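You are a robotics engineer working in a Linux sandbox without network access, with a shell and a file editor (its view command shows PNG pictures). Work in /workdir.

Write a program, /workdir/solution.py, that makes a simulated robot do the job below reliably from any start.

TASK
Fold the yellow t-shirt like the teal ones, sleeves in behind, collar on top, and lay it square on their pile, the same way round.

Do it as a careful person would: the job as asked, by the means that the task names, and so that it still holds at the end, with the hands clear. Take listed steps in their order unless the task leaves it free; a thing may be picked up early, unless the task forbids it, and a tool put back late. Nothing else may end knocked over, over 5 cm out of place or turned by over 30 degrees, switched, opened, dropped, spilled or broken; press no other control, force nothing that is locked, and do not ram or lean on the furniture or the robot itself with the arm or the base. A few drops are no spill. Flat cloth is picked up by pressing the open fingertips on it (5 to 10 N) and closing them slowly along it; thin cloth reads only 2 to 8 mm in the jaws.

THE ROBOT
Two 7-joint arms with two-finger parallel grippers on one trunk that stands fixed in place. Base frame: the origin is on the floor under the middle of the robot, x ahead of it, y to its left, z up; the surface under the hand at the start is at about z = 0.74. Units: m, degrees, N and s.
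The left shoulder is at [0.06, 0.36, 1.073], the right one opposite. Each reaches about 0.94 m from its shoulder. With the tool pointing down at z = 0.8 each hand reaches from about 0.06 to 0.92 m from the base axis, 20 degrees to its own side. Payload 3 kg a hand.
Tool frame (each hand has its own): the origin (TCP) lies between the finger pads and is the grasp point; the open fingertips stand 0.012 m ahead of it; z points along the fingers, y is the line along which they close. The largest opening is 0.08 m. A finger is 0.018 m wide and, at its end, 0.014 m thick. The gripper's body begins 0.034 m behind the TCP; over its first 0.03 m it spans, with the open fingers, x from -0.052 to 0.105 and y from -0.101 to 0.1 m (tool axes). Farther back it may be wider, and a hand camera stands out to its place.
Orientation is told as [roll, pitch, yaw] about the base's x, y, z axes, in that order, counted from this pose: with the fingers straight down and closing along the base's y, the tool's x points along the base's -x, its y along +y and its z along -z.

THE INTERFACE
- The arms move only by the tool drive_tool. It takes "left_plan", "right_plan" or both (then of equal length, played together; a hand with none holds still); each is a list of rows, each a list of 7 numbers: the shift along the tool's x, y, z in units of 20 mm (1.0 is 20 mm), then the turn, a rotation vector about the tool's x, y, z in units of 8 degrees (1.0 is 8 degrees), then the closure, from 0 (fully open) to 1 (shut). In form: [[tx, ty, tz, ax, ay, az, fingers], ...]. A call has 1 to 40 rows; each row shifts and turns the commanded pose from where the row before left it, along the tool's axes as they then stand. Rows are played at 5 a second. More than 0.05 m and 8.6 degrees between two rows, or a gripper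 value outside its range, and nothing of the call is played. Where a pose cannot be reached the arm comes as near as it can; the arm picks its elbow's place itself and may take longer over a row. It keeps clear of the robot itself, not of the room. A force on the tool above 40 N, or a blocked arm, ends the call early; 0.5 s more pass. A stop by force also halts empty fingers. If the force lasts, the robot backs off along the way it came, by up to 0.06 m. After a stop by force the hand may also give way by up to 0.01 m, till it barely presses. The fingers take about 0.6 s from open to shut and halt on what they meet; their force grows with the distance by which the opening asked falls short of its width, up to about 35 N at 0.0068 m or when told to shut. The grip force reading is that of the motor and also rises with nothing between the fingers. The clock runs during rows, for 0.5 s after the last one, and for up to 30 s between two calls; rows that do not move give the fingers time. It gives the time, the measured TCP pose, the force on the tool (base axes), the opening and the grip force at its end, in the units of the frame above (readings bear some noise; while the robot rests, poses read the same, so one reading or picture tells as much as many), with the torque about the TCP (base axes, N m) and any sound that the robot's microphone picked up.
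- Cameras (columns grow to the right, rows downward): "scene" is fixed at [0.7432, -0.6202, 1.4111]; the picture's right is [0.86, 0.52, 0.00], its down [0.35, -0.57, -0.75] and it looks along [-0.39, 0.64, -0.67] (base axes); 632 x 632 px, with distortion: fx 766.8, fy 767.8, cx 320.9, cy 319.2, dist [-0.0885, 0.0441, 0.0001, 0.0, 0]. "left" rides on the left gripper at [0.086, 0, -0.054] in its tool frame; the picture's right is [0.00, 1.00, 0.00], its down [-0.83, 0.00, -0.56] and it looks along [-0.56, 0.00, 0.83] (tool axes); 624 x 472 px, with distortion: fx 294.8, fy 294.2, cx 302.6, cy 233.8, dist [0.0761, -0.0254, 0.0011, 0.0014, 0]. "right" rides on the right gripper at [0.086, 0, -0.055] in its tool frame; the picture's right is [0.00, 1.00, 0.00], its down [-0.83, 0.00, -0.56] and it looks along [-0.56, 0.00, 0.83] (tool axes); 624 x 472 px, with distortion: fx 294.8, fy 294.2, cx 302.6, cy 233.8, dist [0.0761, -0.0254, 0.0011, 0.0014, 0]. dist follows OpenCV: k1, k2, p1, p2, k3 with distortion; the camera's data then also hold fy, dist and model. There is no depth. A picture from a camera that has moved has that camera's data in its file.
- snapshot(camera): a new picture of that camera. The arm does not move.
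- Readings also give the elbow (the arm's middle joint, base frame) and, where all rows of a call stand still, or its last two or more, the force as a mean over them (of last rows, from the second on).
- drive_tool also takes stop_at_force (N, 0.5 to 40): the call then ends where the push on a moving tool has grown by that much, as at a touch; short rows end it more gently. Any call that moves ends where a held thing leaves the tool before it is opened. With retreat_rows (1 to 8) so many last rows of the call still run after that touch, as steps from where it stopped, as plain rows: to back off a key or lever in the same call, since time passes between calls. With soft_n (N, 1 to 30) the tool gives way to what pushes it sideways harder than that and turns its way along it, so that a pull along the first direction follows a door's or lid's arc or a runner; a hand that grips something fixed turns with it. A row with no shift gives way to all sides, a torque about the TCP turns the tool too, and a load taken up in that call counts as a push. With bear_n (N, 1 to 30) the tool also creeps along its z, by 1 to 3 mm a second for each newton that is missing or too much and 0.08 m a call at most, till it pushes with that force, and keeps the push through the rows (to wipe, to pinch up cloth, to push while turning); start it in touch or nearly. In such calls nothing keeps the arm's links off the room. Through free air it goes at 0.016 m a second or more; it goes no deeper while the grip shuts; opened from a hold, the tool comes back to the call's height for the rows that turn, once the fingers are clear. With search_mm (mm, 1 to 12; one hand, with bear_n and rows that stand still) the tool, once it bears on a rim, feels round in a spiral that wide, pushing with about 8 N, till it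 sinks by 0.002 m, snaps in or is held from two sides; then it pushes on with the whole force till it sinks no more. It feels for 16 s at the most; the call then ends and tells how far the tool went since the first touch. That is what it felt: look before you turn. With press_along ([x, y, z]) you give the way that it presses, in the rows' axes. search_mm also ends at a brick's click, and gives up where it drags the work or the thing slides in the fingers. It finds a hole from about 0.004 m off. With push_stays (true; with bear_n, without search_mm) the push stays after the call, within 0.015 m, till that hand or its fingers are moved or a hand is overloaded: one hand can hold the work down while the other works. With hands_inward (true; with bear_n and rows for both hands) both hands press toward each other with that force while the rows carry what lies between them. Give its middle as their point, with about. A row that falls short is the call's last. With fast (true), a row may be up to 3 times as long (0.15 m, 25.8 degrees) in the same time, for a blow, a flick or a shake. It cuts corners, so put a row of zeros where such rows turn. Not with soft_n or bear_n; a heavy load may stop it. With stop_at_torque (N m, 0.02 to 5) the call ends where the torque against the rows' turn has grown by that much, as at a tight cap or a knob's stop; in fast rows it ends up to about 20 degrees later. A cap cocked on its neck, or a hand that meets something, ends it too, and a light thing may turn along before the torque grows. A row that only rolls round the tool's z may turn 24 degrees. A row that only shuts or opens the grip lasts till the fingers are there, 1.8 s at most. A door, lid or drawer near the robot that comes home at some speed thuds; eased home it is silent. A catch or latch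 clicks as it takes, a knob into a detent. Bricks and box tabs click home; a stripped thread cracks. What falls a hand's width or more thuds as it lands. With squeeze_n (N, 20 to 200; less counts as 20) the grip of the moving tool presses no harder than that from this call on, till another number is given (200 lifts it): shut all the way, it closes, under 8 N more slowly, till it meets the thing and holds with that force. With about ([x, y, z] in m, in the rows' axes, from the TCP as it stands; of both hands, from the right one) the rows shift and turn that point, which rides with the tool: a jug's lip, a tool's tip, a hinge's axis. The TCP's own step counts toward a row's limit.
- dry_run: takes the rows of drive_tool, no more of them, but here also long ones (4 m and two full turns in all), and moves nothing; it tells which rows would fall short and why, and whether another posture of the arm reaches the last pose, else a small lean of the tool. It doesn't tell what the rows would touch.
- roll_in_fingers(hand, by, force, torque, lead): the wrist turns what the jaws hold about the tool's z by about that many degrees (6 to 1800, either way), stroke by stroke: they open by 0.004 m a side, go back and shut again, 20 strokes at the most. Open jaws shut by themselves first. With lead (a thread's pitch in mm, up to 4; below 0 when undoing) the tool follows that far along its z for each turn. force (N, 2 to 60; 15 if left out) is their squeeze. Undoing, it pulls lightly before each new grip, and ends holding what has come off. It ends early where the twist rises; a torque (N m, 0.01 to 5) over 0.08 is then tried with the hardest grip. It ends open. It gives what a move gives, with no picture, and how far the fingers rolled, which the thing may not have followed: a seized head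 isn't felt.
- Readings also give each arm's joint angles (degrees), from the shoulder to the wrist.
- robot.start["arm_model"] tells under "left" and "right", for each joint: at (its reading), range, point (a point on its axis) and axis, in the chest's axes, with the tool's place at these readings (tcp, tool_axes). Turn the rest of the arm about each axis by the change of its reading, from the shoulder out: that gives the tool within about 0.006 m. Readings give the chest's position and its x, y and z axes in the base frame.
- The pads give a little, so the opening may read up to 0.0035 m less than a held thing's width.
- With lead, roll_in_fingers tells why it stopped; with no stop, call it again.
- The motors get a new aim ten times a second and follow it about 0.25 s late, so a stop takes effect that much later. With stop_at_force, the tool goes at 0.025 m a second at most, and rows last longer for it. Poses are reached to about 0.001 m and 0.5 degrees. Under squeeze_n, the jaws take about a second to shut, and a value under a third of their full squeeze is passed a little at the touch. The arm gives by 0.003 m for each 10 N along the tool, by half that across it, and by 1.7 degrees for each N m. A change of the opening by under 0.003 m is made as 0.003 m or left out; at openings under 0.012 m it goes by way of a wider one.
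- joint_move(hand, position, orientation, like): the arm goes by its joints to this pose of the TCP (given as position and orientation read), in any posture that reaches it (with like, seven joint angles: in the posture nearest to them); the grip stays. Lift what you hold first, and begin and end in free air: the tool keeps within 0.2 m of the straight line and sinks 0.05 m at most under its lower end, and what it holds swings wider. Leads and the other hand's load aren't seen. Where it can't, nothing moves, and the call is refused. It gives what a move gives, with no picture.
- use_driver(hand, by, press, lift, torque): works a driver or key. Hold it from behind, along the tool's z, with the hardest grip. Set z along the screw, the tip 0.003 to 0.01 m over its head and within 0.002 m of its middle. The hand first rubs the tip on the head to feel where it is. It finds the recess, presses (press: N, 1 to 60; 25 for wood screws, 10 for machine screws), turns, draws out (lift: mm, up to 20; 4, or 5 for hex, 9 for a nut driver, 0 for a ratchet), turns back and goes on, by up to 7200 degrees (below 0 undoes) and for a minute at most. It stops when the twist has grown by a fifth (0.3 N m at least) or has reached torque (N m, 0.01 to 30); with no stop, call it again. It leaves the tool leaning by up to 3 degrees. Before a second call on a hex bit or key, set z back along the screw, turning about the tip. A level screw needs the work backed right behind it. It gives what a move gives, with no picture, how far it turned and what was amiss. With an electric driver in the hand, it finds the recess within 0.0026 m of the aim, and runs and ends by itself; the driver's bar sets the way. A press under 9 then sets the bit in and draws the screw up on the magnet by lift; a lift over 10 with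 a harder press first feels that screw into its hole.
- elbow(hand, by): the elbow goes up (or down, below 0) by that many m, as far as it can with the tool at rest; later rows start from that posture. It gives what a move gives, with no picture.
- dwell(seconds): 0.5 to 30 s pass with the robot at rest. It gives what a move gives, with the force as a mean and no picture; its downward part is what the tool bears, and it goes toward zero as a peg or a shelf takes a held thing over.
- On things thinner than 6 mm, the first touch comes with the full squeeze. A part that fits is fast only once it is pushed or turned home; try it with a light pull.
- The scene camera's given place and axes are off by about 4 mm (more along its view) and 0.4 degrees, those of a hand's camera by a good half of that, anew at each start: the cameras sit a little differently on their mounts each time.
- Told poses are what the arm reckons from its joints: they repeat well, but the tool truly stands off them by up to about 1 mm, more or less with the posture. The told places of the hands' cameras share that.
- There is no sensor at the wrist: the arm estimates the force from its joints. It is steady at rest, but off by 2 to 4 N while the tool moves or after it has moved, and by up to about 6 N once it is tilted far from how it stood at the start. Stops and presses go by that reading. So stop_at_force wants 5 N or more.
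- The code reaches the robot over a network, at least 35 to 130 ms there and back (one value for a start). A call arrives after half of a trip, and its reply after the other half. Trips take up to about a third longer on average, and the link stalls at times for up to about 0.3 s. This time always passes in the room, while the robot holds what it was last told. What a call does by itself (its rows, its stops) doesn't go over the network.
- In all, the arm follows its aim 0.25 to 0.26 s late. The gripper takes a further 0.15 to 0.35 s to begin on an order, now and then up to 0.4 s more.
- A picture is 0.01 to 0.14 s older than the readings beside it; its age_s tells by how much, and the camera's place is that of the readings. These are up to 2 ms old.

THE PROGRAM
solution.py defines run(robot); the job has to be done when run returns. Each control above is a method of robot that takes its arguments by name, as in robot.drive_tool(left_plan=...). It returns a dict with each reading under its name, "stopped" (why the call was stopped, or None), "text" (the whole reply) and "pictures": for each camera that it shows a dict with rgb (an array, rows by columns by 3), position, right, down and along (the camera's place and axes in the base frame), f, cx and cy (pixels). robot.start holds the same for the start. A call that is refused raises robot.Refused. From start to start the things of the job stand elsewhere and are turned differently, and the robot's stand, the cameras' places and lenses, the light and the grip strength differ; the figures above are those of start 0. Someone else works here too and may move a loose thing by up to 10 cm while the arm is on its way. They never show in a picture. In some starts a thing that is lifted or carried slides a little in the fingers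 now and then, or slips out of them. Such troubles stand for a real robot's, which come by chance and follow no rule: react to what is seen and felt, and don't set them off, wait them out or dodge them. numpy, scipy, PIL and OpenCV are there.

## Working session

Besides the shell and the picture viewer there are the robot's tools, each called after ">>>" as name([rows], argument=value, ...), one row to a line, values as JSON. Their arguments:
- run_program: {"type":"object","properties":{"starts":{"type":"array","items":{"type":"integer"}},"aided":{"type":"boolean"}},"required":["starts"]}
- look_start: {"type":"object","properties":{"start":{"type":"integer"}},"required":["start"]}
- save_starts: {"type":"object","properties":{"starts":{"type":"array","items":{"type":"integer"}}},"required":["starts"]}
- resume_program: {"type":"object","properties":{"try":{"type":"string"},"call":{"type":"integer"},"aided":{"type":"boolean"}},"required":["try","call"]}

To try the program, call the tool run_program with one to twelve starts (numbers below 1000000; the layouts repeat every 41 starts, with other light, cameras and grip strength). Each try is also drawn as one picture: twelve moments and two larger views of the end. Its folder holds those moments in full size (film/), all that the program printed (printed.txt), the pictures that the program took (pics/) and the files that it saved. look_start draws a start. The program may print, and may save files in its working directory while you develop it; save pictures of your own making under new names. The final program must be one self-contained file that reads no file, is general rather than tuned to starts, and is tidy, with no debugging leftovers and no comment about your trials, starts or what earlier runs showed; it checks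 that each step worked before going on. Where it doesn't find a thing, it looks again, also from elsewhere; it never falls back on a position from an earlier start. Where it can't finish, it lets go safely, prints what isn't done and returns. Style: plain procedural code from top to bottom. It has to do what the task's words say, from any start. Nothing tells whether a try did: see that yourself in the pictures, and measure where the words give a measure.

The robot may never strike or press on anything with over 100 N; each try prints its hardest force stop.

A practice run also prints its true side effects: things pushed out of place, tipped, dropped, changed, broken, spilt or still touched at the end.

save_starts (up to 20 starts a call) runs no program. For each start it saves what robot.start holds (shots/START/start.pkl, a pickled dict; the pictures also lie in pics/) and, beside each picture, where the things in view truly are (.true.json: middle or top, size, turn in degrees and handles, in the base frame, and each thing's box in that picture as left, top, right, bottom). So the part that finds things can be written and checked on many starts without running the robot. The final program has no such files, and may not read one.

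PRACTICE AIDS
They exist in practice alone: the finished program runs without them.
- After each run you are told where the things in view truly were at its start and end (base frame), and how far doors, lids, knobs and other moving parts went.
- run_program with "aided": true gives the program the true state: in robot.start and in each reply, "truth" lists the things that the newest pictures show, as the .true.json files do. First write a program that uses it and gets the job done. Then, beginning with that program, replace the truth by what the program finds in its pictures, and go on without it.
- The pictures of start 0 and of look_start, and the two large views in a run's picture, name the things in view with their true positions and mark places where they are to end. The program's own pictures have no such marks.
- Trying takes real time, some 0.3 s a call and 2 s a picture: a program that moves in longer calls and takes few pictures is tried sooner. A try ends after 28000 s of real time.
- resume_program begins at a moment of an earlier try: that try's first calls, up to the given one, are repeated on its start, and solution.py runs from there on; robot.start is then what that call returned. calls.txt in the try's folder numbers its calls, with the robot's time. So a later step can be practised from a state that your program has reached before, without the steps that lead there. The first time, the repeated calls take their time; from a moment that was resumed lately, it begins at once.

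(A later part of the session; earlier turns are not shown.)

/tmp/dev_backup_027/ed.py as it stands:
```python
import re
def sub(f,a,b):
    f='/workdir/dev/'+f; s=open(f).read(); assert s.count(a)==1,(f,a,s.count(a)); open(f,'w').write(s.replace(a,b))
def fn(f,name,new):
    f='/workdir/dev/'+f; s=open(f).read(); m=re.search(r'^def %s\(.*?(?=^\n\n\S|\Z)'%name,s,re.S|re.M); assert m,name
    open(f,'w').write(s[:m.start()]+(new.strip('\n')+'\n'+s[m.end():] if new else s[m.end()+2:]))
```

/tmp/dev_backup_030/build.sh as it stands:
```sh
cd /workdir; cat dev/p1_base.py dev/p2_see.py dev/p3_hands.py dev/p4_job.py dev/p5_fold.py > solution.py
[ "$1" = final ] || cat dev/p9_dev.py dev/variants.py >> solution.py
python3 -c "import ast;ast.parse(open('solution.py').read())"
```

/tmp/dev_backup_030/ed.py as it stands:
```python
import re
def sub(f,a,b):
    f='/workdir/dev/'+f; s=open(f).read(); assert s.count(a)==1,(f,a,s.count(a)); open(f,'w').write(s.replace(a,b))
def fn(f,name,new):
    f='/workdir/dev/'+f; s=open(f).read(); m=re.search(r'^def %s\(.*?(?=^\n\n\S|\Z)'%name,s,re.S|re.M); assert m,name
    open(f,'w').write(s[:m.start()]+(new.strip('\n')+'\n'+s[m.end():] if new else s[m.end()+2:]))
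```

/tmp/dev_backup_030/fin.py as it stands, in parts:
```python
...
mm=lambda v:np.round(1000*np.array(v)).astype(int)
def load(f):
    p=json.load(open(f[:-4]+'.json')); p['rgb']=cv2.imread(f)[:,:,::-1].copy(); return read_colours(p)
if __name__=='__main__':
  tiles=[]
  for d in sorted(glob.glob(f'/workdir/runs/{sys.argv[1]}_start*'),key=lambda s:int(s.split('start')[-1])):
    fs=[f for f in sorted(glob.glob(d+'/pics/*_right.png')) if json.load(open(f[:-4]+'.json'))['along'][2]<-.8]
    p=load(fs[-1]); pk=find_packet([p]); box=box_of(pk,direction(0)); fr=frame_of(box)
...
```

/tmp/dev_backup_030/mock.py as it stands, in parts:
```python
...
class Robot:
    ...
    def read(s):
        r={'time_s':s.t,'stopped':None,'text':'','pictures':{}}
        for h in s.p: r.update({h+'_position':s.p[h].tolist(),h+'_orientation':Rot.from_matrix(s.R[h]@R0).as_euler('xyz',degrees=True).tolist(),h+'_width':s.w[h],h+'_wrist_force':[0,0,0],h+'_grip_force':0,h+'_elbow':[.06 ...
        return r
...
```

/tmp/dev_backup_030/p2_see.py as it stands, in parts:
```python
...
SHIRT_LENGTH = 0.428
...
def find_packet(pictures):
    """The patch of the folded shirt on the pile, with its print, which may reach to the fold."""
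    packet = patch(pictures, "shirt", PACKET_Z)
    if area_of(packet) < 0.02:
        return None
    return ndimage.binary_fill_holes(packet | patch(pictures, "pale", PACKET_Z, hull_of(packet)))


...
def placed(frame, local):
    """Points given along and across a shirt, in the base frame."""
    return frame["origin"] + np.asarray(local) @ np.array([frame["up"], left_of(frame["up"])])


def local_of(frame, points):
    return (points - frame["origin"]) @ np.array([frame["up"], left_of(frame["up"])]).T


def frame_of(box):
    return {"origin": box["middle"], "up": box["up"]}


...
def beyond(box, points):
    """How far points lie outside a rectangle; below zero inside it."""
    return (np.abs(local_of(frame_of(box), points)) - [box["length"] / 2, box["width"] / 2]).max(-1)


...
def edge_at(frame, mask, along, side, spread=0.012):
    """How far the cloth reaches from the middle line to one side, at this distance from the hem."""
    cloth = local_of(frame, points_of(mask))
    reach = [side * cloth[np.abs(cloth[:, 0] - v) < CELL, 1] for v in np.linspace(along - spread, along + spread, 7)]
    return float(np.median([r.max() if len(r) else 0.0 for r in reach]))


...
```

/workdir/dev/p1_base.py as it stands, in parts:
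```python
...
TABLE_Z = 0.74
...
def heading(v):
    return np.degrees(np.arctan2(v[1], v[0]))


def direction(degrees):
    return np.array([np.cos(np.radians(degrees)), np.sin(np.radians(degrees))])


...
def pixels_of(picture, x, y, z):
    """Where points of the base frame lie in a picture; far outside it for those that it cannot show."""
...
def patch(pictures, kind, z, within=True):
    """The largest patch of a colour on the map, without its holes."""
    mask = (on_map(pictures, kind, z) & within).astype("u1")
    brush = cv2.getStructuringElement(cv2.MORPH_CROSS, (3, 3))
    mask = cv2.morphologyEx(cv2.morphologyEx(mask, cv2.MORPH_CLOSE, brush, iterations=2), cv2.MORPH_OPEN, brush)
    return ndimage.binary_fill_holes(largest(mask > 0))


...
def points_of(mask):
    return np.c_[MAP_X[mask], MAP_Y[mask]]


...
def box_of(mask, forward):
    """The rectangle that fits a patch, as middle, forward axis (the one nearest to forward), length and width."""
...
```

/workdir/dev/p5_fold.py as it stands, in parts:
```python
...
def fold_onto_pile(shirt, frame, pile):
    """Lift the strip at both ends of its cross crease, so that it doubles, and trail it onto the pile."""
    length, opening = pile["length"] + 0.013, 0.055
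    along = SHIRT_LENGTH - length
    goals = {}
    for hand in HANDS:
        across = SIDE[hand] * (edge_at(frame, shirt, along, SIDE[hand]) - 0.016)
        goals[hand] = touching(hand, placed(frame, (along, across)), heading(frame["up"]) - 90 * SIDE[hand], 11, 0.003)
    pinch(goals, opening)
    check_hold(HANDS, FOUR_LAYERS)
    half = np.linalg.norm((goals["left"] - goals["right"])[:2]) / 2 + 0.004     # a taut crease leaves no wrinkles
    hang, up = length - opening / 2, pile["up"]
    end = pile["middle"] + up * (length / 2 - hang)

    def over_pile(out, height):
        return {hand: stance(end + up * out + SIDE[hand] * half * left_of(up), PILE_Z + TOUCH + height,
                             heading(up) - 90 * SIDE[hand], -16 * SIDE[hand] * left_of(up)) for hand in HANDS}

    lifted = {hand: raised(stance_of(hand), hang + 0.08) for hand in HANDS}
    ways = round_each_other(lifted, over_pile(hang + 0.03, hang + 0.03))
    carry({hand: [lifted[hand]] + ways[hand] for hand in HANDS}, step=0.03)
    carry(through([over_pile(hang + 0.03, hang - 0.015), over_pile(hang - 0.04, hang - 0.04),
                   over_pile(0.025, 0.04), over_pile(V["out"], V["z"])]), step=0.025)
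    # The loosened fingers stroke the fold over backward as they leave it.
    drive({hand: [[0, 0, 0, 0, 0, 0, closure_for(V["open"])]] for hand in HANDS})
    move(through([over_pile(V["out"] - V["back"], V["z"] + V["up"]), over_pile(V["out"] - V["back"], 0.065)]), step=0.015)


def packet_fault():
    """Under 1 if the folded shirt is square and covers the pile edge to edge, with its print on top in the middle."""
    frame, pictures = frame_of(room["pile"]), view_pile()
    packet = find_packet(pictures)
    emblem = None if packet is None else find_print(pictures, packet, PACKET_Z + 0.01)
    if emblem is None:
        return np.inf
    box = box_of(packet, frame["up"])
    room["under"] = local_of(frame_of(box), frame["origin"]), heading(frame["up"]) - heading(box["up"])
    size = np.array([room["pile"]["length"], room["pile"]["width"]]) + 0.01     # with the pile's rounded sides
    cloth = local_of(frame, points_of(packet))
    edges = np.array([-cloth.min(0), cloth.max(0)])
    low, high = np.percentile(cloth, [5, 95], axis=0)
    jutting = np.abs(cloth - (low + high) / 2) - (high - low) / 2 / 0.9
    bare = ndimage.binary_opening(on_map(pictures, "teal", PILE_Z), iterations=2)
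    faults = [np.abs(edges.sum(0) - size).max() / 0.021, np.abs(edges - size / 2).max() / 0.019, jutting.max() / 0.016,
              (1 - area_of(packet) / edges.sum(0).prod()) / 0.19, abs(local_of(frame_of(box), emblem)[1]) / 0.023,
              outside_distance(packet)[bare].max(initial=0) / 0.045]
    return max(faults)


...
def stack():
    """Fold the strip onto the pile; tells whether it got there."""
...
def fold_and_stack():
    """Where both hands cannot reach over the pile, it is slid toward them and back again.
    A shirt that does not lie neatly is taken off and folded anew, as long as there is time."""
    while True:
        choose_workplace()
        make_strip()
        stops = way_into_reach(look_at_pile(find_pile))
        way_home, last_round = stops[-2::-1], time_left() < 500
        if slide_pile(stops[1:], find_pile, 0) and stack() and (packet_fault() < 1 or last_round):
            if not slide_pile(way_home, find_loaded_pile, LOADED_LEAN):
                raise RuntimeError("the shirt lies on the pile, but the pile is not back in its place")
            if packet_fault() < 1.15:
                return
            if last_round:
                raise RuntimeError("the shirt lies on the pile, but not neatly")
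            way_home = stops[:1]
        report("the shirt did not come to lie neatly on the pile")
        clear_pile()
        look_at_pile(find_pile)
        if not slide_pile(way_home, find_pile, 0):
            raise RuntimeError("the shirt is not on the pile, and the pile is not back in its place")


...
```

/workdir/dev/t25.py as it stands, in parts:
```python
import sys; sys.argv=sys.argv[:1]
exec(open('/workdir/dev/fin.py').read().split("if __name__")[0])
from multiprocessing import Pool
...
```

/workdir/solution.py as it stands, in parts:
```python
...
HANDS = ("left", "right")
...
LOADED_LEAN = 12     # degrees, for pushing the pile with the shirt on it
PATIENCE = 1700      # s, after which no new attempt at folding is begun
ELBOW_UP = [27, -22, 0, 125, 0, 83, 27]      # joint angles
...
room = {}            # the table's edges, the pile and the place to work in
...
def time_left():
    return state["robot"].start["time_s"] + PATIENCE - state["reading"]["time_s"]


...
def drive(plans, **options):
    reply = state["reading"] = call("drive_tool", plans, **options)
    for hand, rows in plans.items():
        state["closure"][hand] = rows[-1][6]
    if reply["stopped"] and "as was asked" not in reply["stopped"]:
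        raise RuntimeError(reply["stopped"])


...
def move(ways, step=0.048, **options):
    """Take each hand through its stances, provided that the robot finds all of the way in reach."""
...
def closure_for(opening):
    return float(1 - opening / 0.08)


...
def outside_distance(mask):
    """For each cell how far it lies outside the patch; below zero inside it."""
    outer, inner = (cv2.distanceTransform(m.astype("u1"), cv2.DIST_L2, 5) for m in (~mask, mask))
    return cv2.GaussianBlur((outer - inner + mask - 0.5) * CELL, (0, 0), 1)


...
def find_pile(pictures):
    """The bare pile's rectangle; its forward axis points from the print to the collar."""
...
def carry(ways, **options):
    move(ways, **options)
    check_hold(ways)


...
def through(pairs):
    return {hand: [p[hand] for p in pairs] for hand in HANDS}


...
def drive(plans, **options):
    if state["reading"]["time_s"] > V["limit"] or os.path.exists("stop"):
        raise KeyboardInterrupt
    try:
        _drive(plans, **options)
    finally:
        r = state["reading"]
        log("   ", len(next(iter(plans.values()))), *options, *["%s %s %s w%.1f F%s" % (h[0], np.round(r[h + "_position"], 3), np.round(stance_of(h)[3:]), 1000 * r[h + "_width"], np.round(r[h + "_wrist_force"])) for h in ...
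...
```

View /workdir/dev/o.png

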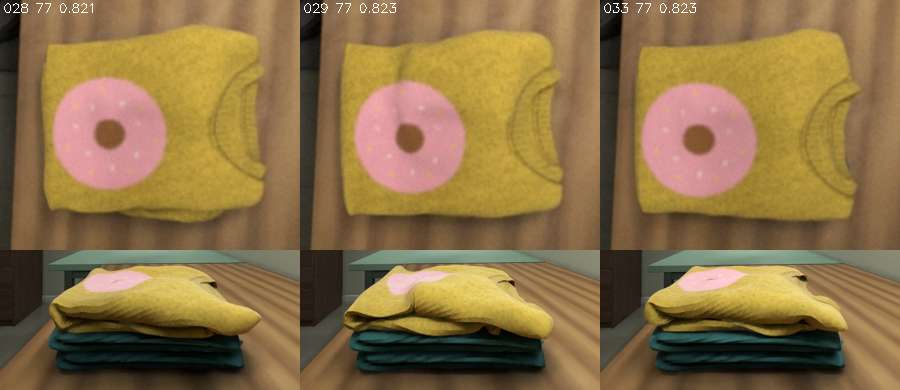

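```bash
cd /workdir && python3 - <<'E'
exec(open('dev/ed.py').read())
s=open('dev/p5_fold.py').read(); a=s.index('    carry(through([over_pile(hang + 0.03, hang - 0.015)'); b=s.index('\n\ndef packet_fault')
open('dev/p5_fold.py','w').write(s[:a]+'''    carry(through([over_pile(hang + 0.03, hang - 0.015), over_pile(hang - 0.04, hang - 0.04),
                   over_pile(0.025, 0.04), over_pile(0.001, 0.014)]), step=0.025)
    # The loosened fingers stroke the fold over backward as they leave it.
    drive({hand: [[0, 0, 0, 0, 0, 0, closure_for(0.02)]] for hand in HANDS})
    move(through([over_pile(-0.023, 0.032), over_pile(-0.023, 0.065)]), step=0.016)
'''+s[b:])
E
grep -n 'V\[' dev/p[1-5]_*.py; awk 'length>120{print FILENAME": "FNR}' dev/p[1-5]_*.py; sh dev/build.sh final; sed -n '/^def fold_onto_pile/,/^def packet_fault/p' solution.py; cp solution.py /tmp/solution_034.py; mkdir -p /tmp/dev_backup_034; cp dev/*.py dev/*.sh /tmp/dev_backup_034/
```

```text
def fold_onto_pile(shirt, frame, pile):
    """Lift the strip at both ends of its cross crease, so that it doubles, and trail it onto the pile."""
    length, opening = pile["length"] + 0.013, 0.055
    along = SHIRT_LENGTH - length
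    goals = {}
    for hand in HANDS:
        across = SIDE[hand] * (edge_at(frame, shirt, along, SIDE[hand]) - 0.016)
        goals[hand] = touching(hand, placed(frame, (along, across)), heading(frame["up"]) - 90 * SIDE[hand], 11, 0.003)
    pinch(goals, opening)
    check_hold(HANDS, FOUR_LAYERS)
    half = np.linalg.norm((goals["left"] - goals["right"])[:2]) / 2 + 0.004     # a taut crease leaves no wrinkles
    hang, up = length - opening / 2, pile["up"]
    end = pile["middle"] + up * (length / 2 - hang)

    def over_pile(out, height):
        return {hand: stance(end + up * out + SIDE[hand] * half * left_of(up), PILE_Z + TOUCH + height,
                             heading(up) - 90 * SIDE[hand], -16 * SIDE[hand] * left_of(up)) for hand in HANDS}

    lifted = {hand: raised(stance_of(hand), hang + 0.08) for hand in HANDS}
    ways = round_each_other(lifted, over_pile(hang + 0.03, hang + 0.03))
    carry({hand: [lifted[hand]] + ways[hand] for hand in HANDS}, step=0.03)
    carry(through([over_pile(hang + 0.03, hang - 0.015), over_pile(hang - 0.04, hang - 0.04),
                   over_pile(0.025, 0.04), over_pile(0.001, 0.014)]), step=0.025)
    # The loosened fingers stroke the fold over backward as they leave it.
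    drive({hand: [[0, 0, 0, 0, 0, 0, closure_for(0.02)]] for hand in HANDS})
    move(through([over_pile(-0.023, 0.032), over_pile(-0.023, 0.065)]), step=0.016)


def packet_fault():
```

>>> run_program(starts=[1026,1037,1043,1044,1047,1051,1052,1056,1061,1062,1063,1064])

```text
start 1026: the program ran to its end; ended at 260 s after 152 calls; force stops 0; side effects: none; picture: runs/034_start1026/film.png
truly, at the start (base frame, m): yellow t-shirt middle [0.674, 0.01, 0.766], its own corners (two of the hem, then the upper outer ends) [[0.691, 0.002, 0.741], [0.661, 0.062, 0.741], [0.642, 0.099, 0.745], [0.735, -0.068, 0.741]], the middle of its top edge [0.682, 0.125, 0.741], 24% lying open; folded t-shirt middle [0.685, -0.34, 0.771], turned -89.0 degrees; folded t-shirt middle [0.695, -0.336, 0.75], turned -92.0 degrees
truly, at the end (base frame, m): yellow t-shirt middle [0.684, -0.337, 0.796], its own corners (two of the hem, then the upper outer ends) [[0.768, -0.292, 0.798], [0.773, -0.376, 0.788], [0.735, -0.339, 0.788], [0.72, -0.339, 0.8]], the middle of its top edge [0.792, -0.334, 0.783], 28% lying open
The t-shirt lies folded on the pile.

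start 1037: the program ran to its end; ended at 316 s after 181 calls; force stops 0; side effects: none; picture: runs/034_start1037/film.png
truly, at the start (base frame, m): yellow t-shirt middle [0.746, -0.176, 0.766], its own corners (two of the hem, then the upper outer ends) [[0.765, -0.18, 0.741], [0.723, -0.127, 0.741], [0.697, -0.094, 0.745], [0.822, -0.24, 0.741]], the middle of its top edge [0.731, -0.062, 0.741], 24% lying open; folded t-shirt middle [0.672, -0.52, 0.771], turned -72.0 degrees; folded t-shirt middle [0.681, -0.509, 0.75], turned -75.0 degrees
truly, at the end (base frame, m): yellow t-shirt middle [0.679, -0.523, 0.795], its own corners (two of the hem, then the upper outer ends) [[0.751, -0.458, 0.79], [0.768, -0.539, 0.788], [0.726, -0.448, 0.802], [0.692, -0.537, 0.786]], the middle of its top edge [0.787, -0.475, 0.781], 29% lying open
The t-shirt lies folded on the pile.

start 1043: the program ran to its end; ended at 1769 s after 1055 calls; force stops 0; side effects: none; picture: runs/034_start1043/film.png
truly, at the start (base frame, m): yellow t-shirt middle [0.525, -0.016, 0.766], its own corners (two of the hem, then the upper outer ends) [[0.541, -0.026, 0.741], [0.518, 0.037, 0.741], [0.503, 0.076, 0.745], [0.577, -0.1, 0.741]], the middle of its top edge [0.546, 0.097, 0.741], 24% lying open; folded t-shirt middle [0.546, -0.437, 0.771], turned -103.0 degrees; folded t-shirt middle [0.555, -0.438, 0.75], turned -106.0 degrees
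truly, at the end (base frame, m): yellow t-shirt middle [0.551, -0.443, 0.794], its own corners (two of the hem, then the upper outer ends) [[0.658, -0.362, 0.789], [0.626, -0.515, 0.786], [0.633, -0.44, 0.788], [0.572, -0.466, 0.788]], the middle of its top edge [0.663, -0.468, 0.779], 30% lying open; folded t-shirt middle [0.551, -0.433, 0.771], turned -104.0 degrees; folded t-shirt middle [0.561, -0.443, 0.75], turned -105.0 degrees
A step failed at 804 s: the shirt did not come to lie neatly on the pile
A step failed at 1111 s: stopped in row 11 (left hand): the arm was blocked (arm near the other arm); the commanded pose is now the measured one
A step failed at 1159 s: the shirt did not come to lie neatly on the pile
A step failed at 1176 s: the right hand has not got the cloth
A step failed at 1296 s: the left hand has not got the cloth
The t-shirt lies folded on the pile.

start 1044: the program ran to its end; ended at 389 s after 224 calls; force stops 0; side effects: none; picture: runs/034_start1044/film.png
truly, at the start (base frame, m): yellow t-shirt middle [0.584, -0.199, 0.766], its own corners (two of the hem, then the upper outer ends) [[0.602, -0.203, 0.741], [0.56, -0.151, 0.741], [0.533, -0.118, 0.745], [0.66, -0.262, 0.741]], the middle of its top edge [0.567, -0.085, 0.741], 24% lying open; folded t-shirt middle [0.545, -0.658, 0.771], turned -117.0 degrees; folded t-shirt middle [0.553, -0.654, 0.75], turned -120.0 degrees
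truly, at the end (base frame, m): yellow t-shirt middle [0.544, -0.664, 0.794], its own corners (two of the hem, then the upper outer ends) [[0.628, -0.651, 0.791], [0.606, -0.718, 0.789], [0.6, -0.651, 0.804], [0.603, -0.631, 0.805]], the middle of its top edge [0.644, -0.715, 0.766], 28% lying open; folded t-shirt middle [0.538, -0.653, 0.771], turned -110.0 degrees; folded t-shirt middle [0.542, -0.658, 0.75], turned -111.0 degrees
A step failed at 319 s: right hand would fall short: row 13 (row 13: joint 1, 3 at its end (1 is at the shoulder); short by 0.011 m and 2.0 degrees; another posture of the arm reaches the last pose)
The t-shirt lies folded on the pile.

start 1047: the program ran to its end; ended at 467 s after 261 calls; force stops 0; side effects: none; picture: runs/034_start1047/film.png
truly, at the start (base frame, m): yellow t-shirt middle [0.651, -0.116, 0.766], its own corners (two of the hem, then the upper outer ends) [[0.667, -0.127, 0.741], [0.648, -0.063, 0.741], [0.635, -0.023, 0.745], [0.697, -0.204, 0.741]], the middle of its top edge [0.679, -0.005, 0.741], 24% lying open; folded t-shirt middle [0.679, -0.453, 0.771], turned -112.0 degrees; folded t-shirt middle [0.688, -0.449, 0.75], turned -114.0 degrees
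truly, at the end (base frame, m): yellow t-shirt middle [0.685, -0.452, 0.796], its own corners (two of the hem, then the upper outer ends) [[0.774, -0.421, 0.803], [0.766, -0.514, 0.789], [0.722, -0.453, 0.786], [0.692, -0.445, 0.788]], the middle of its top edge [0.783, -0.504, 0.782], 27% lying open
The t-shirt lies folded on the pile.

start 1051: the program ran to its end; ended at 340 s after 208 calls; force stops 0; side effects: none; picture: runs/034_start1051/film.png
truly, at the start (base frame, m): yellow t-shirt middle [0.574, -0.169, 0.766], its own corners (two of the hem, then the upper outer ends) [[0.593, -0.173, 0.741], [0.551, -0.12, 0.741], [0.525, -0.088, 0.745], [0.65, -0.233, 0.741]], the middle of its top edge [0.559, -0.055, 0.741], 24% lying open; folded t-shirt middle [0.439, -0.517, 0.771], turned -56.0 degrees; folded t-shirt middle [0.444, -0.512, 0.75], turned -59.0 degrees
truly, at the end (base frame, m): yellow t-shirt middle [0.427, -0.521, 0.795], its own corners (two of the hem, then the upper outer ends) [[0.464, -0.434, 0.79], [0.526, -0.495, 0.796], [0.44, -0.45, 0.803], [0.489, -0.501, 0.789]], the middle of its top edge [0.52, -0.456, 0.783], 29% lying open; folded t-shirt middle [0.435, -0.517, 0.771], turned -55.0 degrees; folded t-shirt middle [0.438, -0.521, 0.75], turned -56.0 degrees
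The t-shirt lies folded on the pile.

start 1052: the program ran to its end; ended at 424 s after 233 calls; force stops 0; side effects: none; picture: runs/034_start1052/film.png
truly, at the start (base frame, m): yellow t-shirt middle [0.677, -0.015, 0.766], its own corners (two of the hem, then the upper outer ends) [[0.692, -0.027, 0.741], [0.675, 0.038, 0.741], [0.663, 0.079, 0.745], [0.721, -0.104, 0.741]], the middle of its top edge [0.707, 0.096, 0.741], 24% lying open; folded t-shirt middle [0.724, -0.351, 0.771], turned -111.0 degrees; folded t-shirt middle [0.734, -0.348, 0.75], turned -113.0 degrees
truly, at the end (base frame, m): yellow t-shirt middle [0.728, -0.35, 0.794], its own corners (two of the hem, then the upper outer ends) [[0.83, -0.326, 0.788], [0.796, -0.433, 0.788], [0.77, -0.348, 0.794], [0.769, -0.326, 0.802]], the middle of its top edge [0.836, -0.386, 0.773], 29% lying open
The t-shirt lies folded on the pile.

start 1056: the program ran to its end; ended at 605 s after 354 calls; force stops 0; side effects: none; picture: runs/034_start1056/film.png
truly, at the start (base frame, m): yellow t-shirt middle [0.617, -0.054, 0.766], its own corners (two of the hem, then the upper outer ends) [[0.632, -0.067, 0.741], [0.619, -0.001, 0.741], [0.611, 0.04, 0.745], [0.655, -0.146, 0.741]], the middle of its top edge [0.656, 0.054, 0.741], 24% lying open; folded t-shirt middle [0.688, -0.358, 0.771], turned -121.0 degrees; folded t-shirt middle [0.696, -0.355, 0.75], turned -124.0 degrees
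truly, at the end (base frame, m): yellow t-shirt middle [0.689, -0.365, 0.794], its own corners (two of the hem, then the upper outer ends) [[0.773, -0.366, 0.799], [0.75, -0.441, 0.787], [0.762, -0.349, 0.8], [0.746, -0.392, 0.789]], the middle of its top edge [0.786, -0.405, 0.78], 29% lying open
A step failed at 276 s: the shirt did not come to lie neatly on the pile
A step failed at 575 s: right hand would fall short: row 11 (row 11: joint 3 at its end (1 is at the shoulder); short by 0.012 m and 0.0 degrees; another posture of the arm reaches the last pose)
The t-shirt lies folded on the pile.

start 1061: the program ran to its end; ended at 656 s after 381 calls; force stops 0; side effects: none; picture: runs/034_start1061/film.png
truly, at the start (base frame, m): yellow t-shirt middle [0.611, -0.09, 0.766], its own corners (two of the hem, then the upper outer ends) [[0.627, -0.102, 0.741], [0.61, -0.037, 0.741], [0.599, 0.004, 0.745], [0.654, -0.18, 0.741]], the middle of its top edge [0.644, 0.02, 0.741], 24% lying open; folded t-shirt middle [0.512, -0.502, 0.771], turned -91.0 degrees; folded t-shirt middle [0.522, -0.5, 0.75], turned -93.0 degrees
truly, at the end (base frame, m): yellow t-shirt middle [0.504, -0.503, 0.795], its own corners (two of the hem, then the upper outer ends) [[0.608, -0.481, 0.785], [0.576, -0.551, 0.789], [0.573, -0.481, 0.798], [0.546, -0.516, 0.802]], the middle of its top edge [0.617, -0.518, 0.783], 28% lying open; folded t-shirt middle [0.506, -0.496, 0.771], turned -96.0 degrees; folded t-shirt middle [0.518, -0.506, 0.75], turned -97.0 degrees
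A step failed at 335 s: the shirt did not come to lie neatly on the pile
The t-shirt lies folded on the pile.

start 1062: the program ran to its end; ended at 743 s after 430 calls; force stops 0; side effects: none; picture: runs/034_start1062/film.png
truly, at the start (base frame, m): yellow t-shirt middle [0.637, -0.044, 0.766], its own corners (two of the hem, then the upper outer ends) [[0.654, -0.054, 0.741], [0.63, 0.009, 0.741], [0.615, 0.048, 0.745], [0.69, -0.128, 0.741]], the middle of its top edge [0.657, 0.069, 0.741], 24% lying open; folded t-shirt middle [0.534, -0.364, 0.771], turned -117.0 degrees; folded t-shirt middle [0.543, -0.36, 0.75], turned -119.0 degrees
truly, at the end (base frame, m): yellow t-shirt middle [0.537, -0.363, 0.796], its own corners (two of the hem, then the upper outer ends) [[0.643, -0.347, 0.79], [0.583, -0.447, 0.789], [0.58, -0.378, 0.791], [0.58, -0.35, 0.807]], the middle of its top edge [0.634, -0.412, 0.783], 28% lying open; folded t-shirt middle [0.542, -0.362, 0.771], turned -115.0 degrees; folded t-shirt middle [0.547, -0.364, 0.75], turned -116.0 degrees
The t-shirt lies folded on the pile.

start 1063: the program ran to its end; ended at 295 s after 182 calls; force stops 0; side effects: none; picture: runs/034_start1063/film.png
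truly, at the start (base frame, m): yellow t-shirt middle [0.594, -0.12, 0.766], its own corners (two of the hem, then the upper outer ends) [[0.612, -0.127, 0.741], [0.58, -0.069, 0.741], [0.56, -0.032, 0.745], [0.658, -0.196, 0.741]], the middle of its top edge [0.599, -0.005, 0.741], 24% lying open; folded t-shirt middle [0.618, -0.346, 0.771], turned -68.0 degrees; folded t-shirt middle [0.626, -0.338, 0.75], turned -71.0 degrees
truly, at the end (base frame, m): yellow t-shirt middle [0.613, -0.346, 0.794], its own corners (two of the hem, then the upper outer ends) [[0.681, -0.285, 0.787], [0.698, -0.381, 0.788], [0.674, -0.281, 0.793], [0.661, -0.331, 0.799]], the middle of its top edge [0.719, -0.284, 0.779], 31% lying open
The t-shirt lies folded on the pile.

start 1064: the program ran to its end; ended at 514 s after 298 calls; force stops 0; side effects: none; picture: runs/034_start1064/film.png
truly, at the start (base frame, m): yellow t-shirt middle [0.709, -0.059, 0.766], its own corners (two of the hem, then the upper outer ends) [[0.725, -0.069, 0.741], [0.703, -0.006, 0.741], [0.69, 0.034, 0.745], [0.758, -0.145, 0.741]], the middle of its top edge [0.733, 0.054, 0.741], 24% lying open; folded t-shirt middle [0.798, -0.442, 0.771], turned -78.0 degrees; folded t-shirt middle [0.809, -0.429, 0.75], turned -80.0 degrees
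truly, at the end (base frame, m): yellow t-shirt middle [0.802, -0.44, 0.794], its own corners (two of the hem, then the upper outer ends) [[0.881, -0.392, 0.789], [0.897, -0.47, 0.785], [0.839, -0.384, 0.795], [0.852, -0.445, 0.786]], the middle of its top edge [0.917, -0.41, 0.78], 29% lying open
The t-shirt lies folded on the pile.
```

```bash
cd /workdir; python3 dev/fin.py 034; cmp solution.py runs/034_start1026/solution.py && echo same
```

```text
1026 middle [ 0.684 -0.34 ] turn -87 size [222 202] out [6 8] fill 0.89
1037 middle [ 0.686 -0.525] turn -68 size [230 192] out [7 8] fill 0.89
1043 middle [ 0.465 -0.029] turn -91 size [267 436] out [29 45] fill 0.57
1044 middle [ 0.538 -0.667] turn -111 size [224 199] out [ 8 12] fill 0.85
1047 middle [ 0.691 -0.453] turn -111 size [231 194] out [13 10] fill 0.86
1051 middle [ 0.435 -0.521] turn -54 size [226 190] out [9 6] fill 0.91
1052 middle [ 0.73  -0.348] turn -111 size [226 191] out [ 9 11] fill 0.87
1056 middle [ 0.689 -0.367] turn -109 size [224 201] out [ 9 10] fill 0.87
1061 middle [ 0.511 -0.502] turn -97 size [224 200] out [ 9 10] fill 0.88
1062 middle [ 0.541 -0.367] turn -115 size [221 192] out [9 7] fill 0.90
1063 middle [ 0.622 -0.345] turn -64 size [233 197] out [11  9] fill 0.89
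1064 middle [ 0.8   -0.441] turn -75 size [230 200] out [12 16] fill 0.82
same
```

View /workdir/dev/o.png

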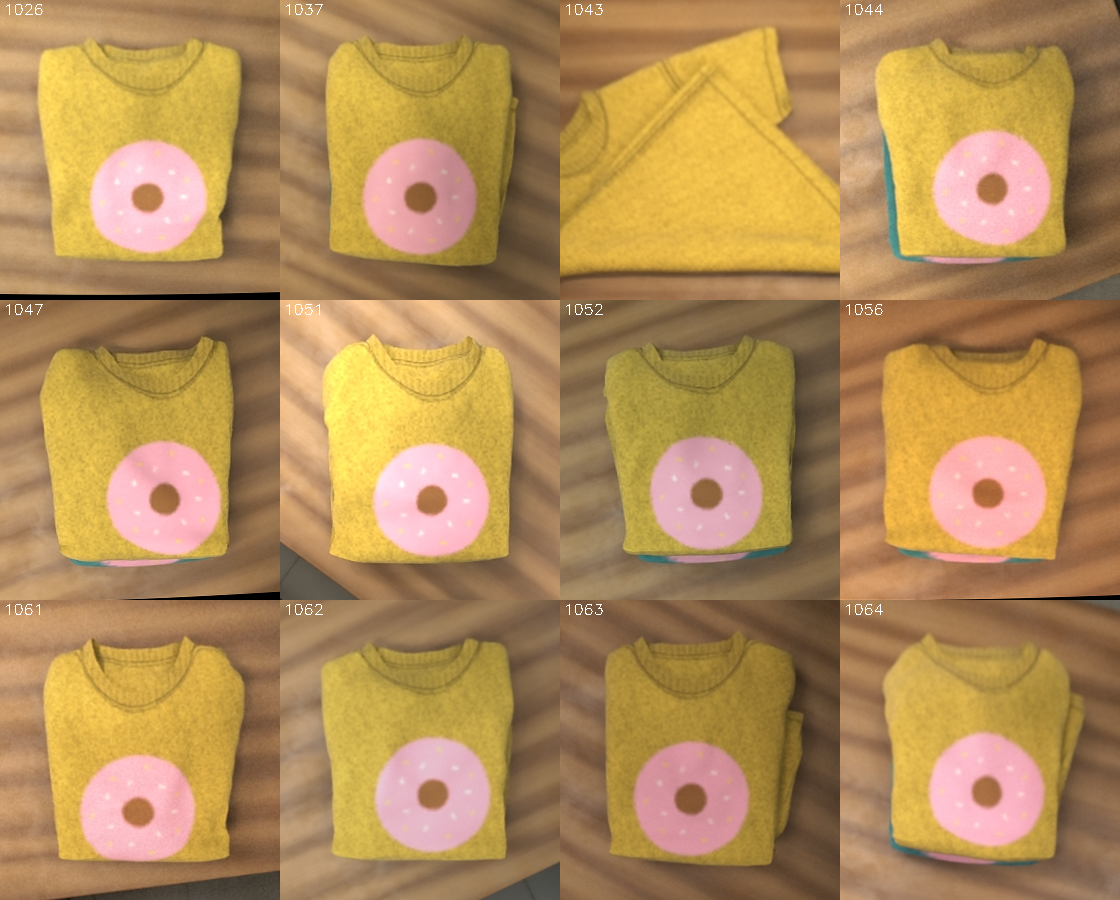

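View /workdir/dev/o2.png

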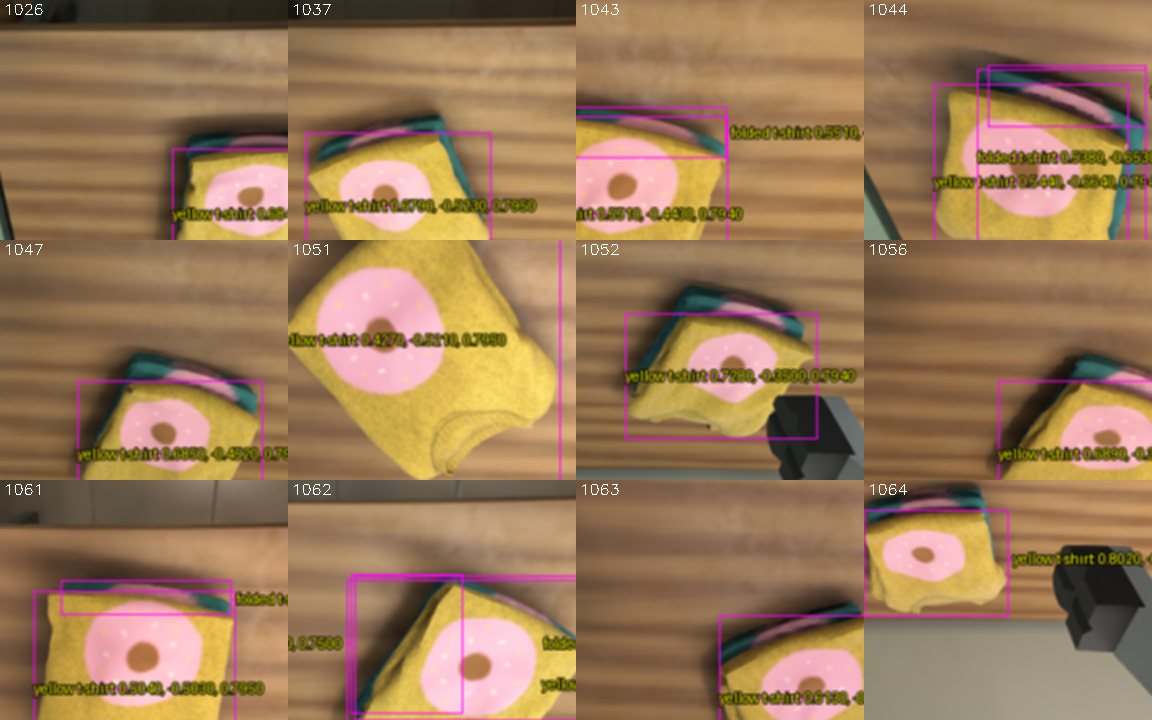

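```bash
cd /workdir && sed -i "s#for f in sorted(glob.glob(d+'/pics/\*_right.png')) if#for f in sorted(glob.glob(d+'/pics/*_right.png'),key=lambda s:int(os.path.basename(s).split('_')[0])) if#" dev/fin.py && python3 dev/fin.py 034 | grep 1043; cat > dev/t27.py <<'E'
import sys; sys.argv=sys.argv[:1]
exec(open('/workdir/dev/fin.py').read().split("if __name__")[0])
# true top shirt of the pile at the end, where the run told it; true neck of the yellow shirt
pile={1043:(.551,-.433,-104),1044:(.538,-.653,-110),1051:(.435,-.517,-55),1061:(.506,-.496,-96),1062:(.542,-.362,-115)}
neck={1026:(.792,-.334),1037:(.787,-.475),1043:(.663,-.468),1044:(.644,-.715),1047:(.783,-.504),1051:(.52,-.456),1052:(.836,-.386),1056:(.786,-.405),1061:(.617,-.518),1062:(.634,-.412),1063:(.719,-.284),1064:(.917,-.41)}
tiles=[]
for st in neck:
    d=f'/workdir/runs/034_start{st}'
    fs=[f for f in sorted(glob.glob(d+'/pics/*_right.png'),key=lambda s:int(os.path.basename(s).split('_')[0]))]
    p=load(fs[-1]); pk=find_packet([p]); box=box_of(pk,direction(0)); fr=frame_of(box)
    P=local_of(fr,points_of(pk)); line=[st,'fitted',mm([box['length'],box['width']]),'beyond fitted box',mm(beyond(box,points_of(pk)).max()),'neck off middle',mm(local_of(fr,np.array(neck[st]))[1])]
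    if st in pile:
        x,y,t=pile[st]; Q=local_of({'origin':np.array([x,y]),'up':direction(t+90)},points_of(pk))
        line+=['edges vs true pile',mm(np.r_[-Q.min(0),Q.max(0)]-[.1145,.0945]*2),'turn',round(heading(box['up'])-90-t)]
    print(*line)
    if st in (1043,1044,1047,1056,1063,1064):
        A,B=np.meshgrid(np.arange(0.14,-0.14,-.0007),np.arange(0.133,-0.133,-.0007),indexing='ij'); Q=placed(fr,np.stack([A,B],-1))
        im=cv2.remap(p['rgb'],*pixels_of(p,Q[...,0],Q[...,1],.797),cv2.INTER_CUBIC); cv2.putText(im,str(st),(3,14),0,.5,(255,255,255))
        cv2.line(im,(340,20),(340+21,20),(255,255,255),2); cv2.putText(im,'15mm',(328,14),0,.4,(255,255,255)); tiles.append(im)
cv2.imwrite('/workdir/dev/o.png',np.vstack([np.hstack(tiles[:3]),np.hstack(tiles[3:])])[:,:,::-1])
E
python3 dev/t27.py
```

```text
1043 middle [ 0.557 -0.443] turn -103 size [229 205] out [10 11] fill 0.86
1026 fitted [218 194] beyond fitted box 5 neck off middle 1
1037 fitted [223 181] beyond fitted box 6 neck off middle 8
1043 fitted [224 190] beyond fitted box 10 neck off middle 0 edges vs true pile [-9 18  9 -2] turn 1
1044 fitted [213 172] beyond fitted box 18 neck off middle -7 edges vs true pile [-6 14  2 -5] turn -1
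1047 fitted [219 178] beyond fitted box 12 neck off middle -14
1051 fitted [222 179] beyond fitted box 7 neck off middle 3 edges vs true pile [ 1  2 -3  0] turn 1
1052 fitted [220 183] beyond fitted box 5 neck off middle 2
1056 fitted [216 189] beyond fitted box 7 neck off middle -4
1061 fitted [218 182] beyond fitted box 13 neck off middle -2 edges vs true pile [-7 16  2 -5] turn -1
1062 fitted [217 175] beyond fitted box 11 neck off middle -1 edges vs true pile [-6  4 -2 -2] turn 0
1063 fitted [225 186] beyond fitted box 9 neck off middle 11
1064 fitted [220 175] beyond fitted box 16 neck off middle -1
```

View /workdir/dev/o.png

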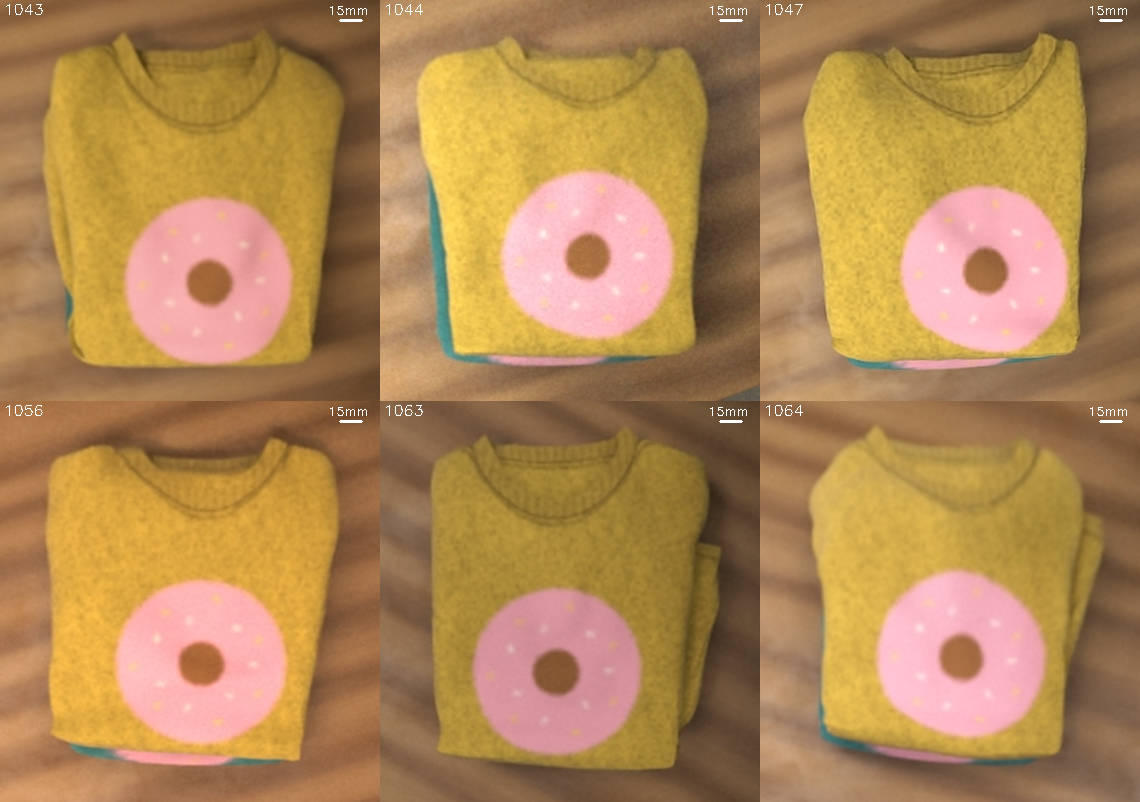

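```bash
cd /workdir && cat > dev/t28.py <<'E'
import sys; sys.argv=sys.argv[:1]
exec(open('/workdir/dev/fin.py').read().split("if __name__")[0])
num=lambda s:int(os.path.basename(s).split('_')[0])
for d in sorted(glob.glob('/workdir/runs/03[04]_start*')):
    if d.endswith('030_start1026'): continue
    R=sorted(glob.glob(d+'/pics/*_right.png'),key=num); L=sorted(glob.glob(d+'/pics/*_left.png'),key=num)
    after=[f for f in R if num(f)>num(L[-1])]
    ps=[load(L[-1]),load(after[0])]; sh=patch(ps,'shirt',TABLE_Z+.006); b=box_of(sh,direction(40))
    fr={"origin": b["middle"] + b["up"] * (b["length"] / 2 - SHIRT_LENGTH), "up": b["up"]}
    line=[d[-13:],'strip L',mm([edge_at(fr,sh,a,1) for a in (.035,.2,.36)]),'R',mm([edge_at(fr,sh,a,-1) for a in (.035,.2,.36)])]
    for f in (after[1],after[-1]):
        pk=find_packet([load(f)]); box=box_of(pk,direction(0)); q=frame_of(box); P=local_of(q,points_of(pk)); lo,hi=np.percentile(P,[5,95],axis=0)
        sides=np.array([[edge_at(q,pk,a,s,0.002) for a in np.arange(-0.085,0.08,0.005)] for s in (1,-1)])
        line+=['| jut',mm((np.abs(P-(lo+hi)/2)-(hi-lo)/1.8).max(0)),'step',mm(np.abs(sides[:,3:]-sides[:,:-3]).max(1))]
    print(*line)
E
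python3 dev/t28.py
```

```text
030_start1025 strip L [93 83 80] R [83 82 78] | jut [10  9] step [3 3] | jut [10  8] step [3 3]
030_start1027 strip L [80 87 84] R [84 84 84] | jut [9 9] step [3 3] | jut [11 10] step [3 3]
030_start1028 strip L [84 87 81] R [85 84 82] | jut [12  8] step [4 2] | jut [11  7] step [4 3]
030_start1029 strip L [83 84 82] R [83 86 80] | jut [10 10] step [5 3] | jut [10  9] step [4 4]
030_start1030 strip L [79 83 82] R [83 82 81] | jut [10  7] step [4 6] | jut [11  6] step [3 5]
030_start1031 strip L [81 81 84] R [78 82 81] | jut [ 9 12] step [3 5] | jut [10 12] step [4 4]
030_start1032 strip L [89 90 79] R [83 86 80] | jut [9 7] step [5 5] | jut [9 7] step [3 5]
030_start1033 strip L [75 82 84] R [79 82 83] | jut [ 9 10] step [4 5] | jut [11 10] step [3 4]
030_start1034 strip L [78 83 85] R [81 83 83] | jut [8 9] step [4 3] | jut [8 7] step [4 4]
030_start1035 strip L [78 81 83] R [78 83 82] | jut [ 9 10] step [4 3] | jut [8 9] step [4 3]
030_start1036 strip L [93 84 89] R [86 88 84] | jut [8 8] step [4 2] | jut [8 6] step [3 1]
034_start1026 strip L [81 81 82] R [80 81 80] | jut [ 8 11] step [5 5] | jut [6 8] step [3 5]
034_start1037 strip L [80 82 84] R [81 82 83] | jut [7 9] step [4 6] | jut [7 8] step [2 6]
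034_start1043 strip L [80 80 82] R [80 80 82] | jut [10 13] step [6 4] | jut [10 11] step [8 3]
034_start1044 strip L [78 81 82] R [76 80 79] | jut [ 9 15] step [5 3] | jut [ 8 12] step [6 4]
034_start1047 strip L [79 83 80] R [80 84 79] | jut [10 12] step [7 2] | jut [13 10] step [5 2]
034_start1051 strip L [78 89 85] R [79 87 82] | jut [9 9] step [6 4] | jut [9 6] step [4 3]
034_start1052 strip L [82 81 79] R [82 81 80] | jut [8 7] step [4 4] | jut [ 9 11] step [5 3]
034_start1056 strip L [83 87 81] R [84 87 83] | jut [10  7] step [4 3] | jut [ 9 10] step [3 4]
034_start1061 strip L [84 80 85] R [68 83 82] | jut [ 9 10] step [3 5] | jut [ 9 10] step [2 4]
034_start1062 strip L [81 85 81] R [82 82 72] | jut [10  8] step [4 3] | jut [9 7] step [4 3]
034_start1063 strip L [83 81 84] R [82 83 83] | jut [11 10] step [ 2 12] | jut [11  9] step [ 3 12]
034_start1064 strip L [83 83 80] R [83 82 73] | jut [ 8 15] step [ 4 15] | jut [12 16] step [ 4 13]
```

```bash
cd /workdir && python3 - <<'E'
exec(open('dev/ed.py').read())
sub('p5_fold.py','''    bare = ndimage''','''    sides = np.array([[edge_at(frame_of(box), packet, along, side, 0.002) for side in (1, -1)]
                      for along in np.arange(-0.085, 0.08, 0.005)])
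    bare = ndimage''')
sub('p5_fold.py','jutting.max() / 0.016','jutting.max() / 0.013')
sub('p5_fold.py','''              outside_distance(packet)[bare].max(initial=0) / 0.045]''','''              np.abs(sides[3:] - sides[:-3]).max() / 0.01, outside_distance(packet)[bare].max(initial=0) / 0.045]''')
sub('p5_fold.py','''    """Under 1 if the folded shirt is square and covers the pile edge to edge, with its print on top in the middle."""''','''    """Under 1 if the folded shirt is square and covers the pile edge to edge, with its print on top in the middle
    and no layer sticking out."""''')
sub('p5_fold.py','time_left() < 500','time_left() < PATIENCE / 4')
E
awk 'length>120{print FILENAME": "FNR}' dev/p[1-5]_*.py; sh dev/build.sh final; cp solution.py /tmp/solution_final.py
cat > dev/t29.py <<'E'
import sys; sys.argv=sys.argv[:1]
exec(open('/workdir/dev/fin.py').read().split("if __name__")[0])
num=lambda s:int(os.path.basename(s).split('_')[0])
for d in sorted(glob.glob('/workdir/runs/03[04]_start*')):
    if d.endswith('030_start1026'): continue
    R=sorted(glob.glob(d+'/pics/*_right.png'),key=num); L=sorted(glob.glob(d+'/pics/*_left.png'),key=num)
    room['pile']=find_pile([load([f for f in R if num(f)<num(L[-1])][-1])]); view_pile=lambda:[load([f for f in R if num(f)>num(L[-1])][1])]
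    print(d[-4:],'%.2f'%packet_fault(),end='; ')
E
python3 dev/t29.py; sed -i 's/^PATIENCE = 1700 /PATIENCE = 800  /' solution.py; echo; diff solution.py /tmp/solution_final.py
```

```text
1025 0.95; 1027 0.81; 1028 0.85; 1029 0.87; 1030 0.86; 1031 0.83; 1032 0.81; 1033 0.68; 1034 0.65; 1035 0.77; 1036 0.67; 1026 0.88; 1037 0.76; 1043 1.15; 1044 0.95; 1047 0.99; 1051 0.79; 1052 0.67; 1056 0.74; 1061 0.86; 1062 0.69; 1063 1.24; 1064 1.45; 
19c19
< PATIENCE = 800       # s, after which no new attempt at folding is begun
---
> PATIENCE = 1700      # s, after which no new attempt at folding is begun
```

```bash
cd /workdir && diff solution.py /tmp/solution_final.py; ls -d runs/03[5-9]* 2>/dev/null
```

```text
19c19
< PATIENCE = 800       # s, after which no new attempt at folding is begun
---
> PATIENCE = 1700      # s, after which no new attempt at folding is begun
```

```bash
cd /workdir && sed -i 's/^PATIENCE = 800 /PATIENCE = 750 /' solution.py && diff solution.py /tmp/solution_final.py
```

```text
19c19
< PATIENCE = 750       # s, after which no new attempt at folding is begun
---
> PATIENCE = 1700      # s, after which no new attempt at folding is begun
```

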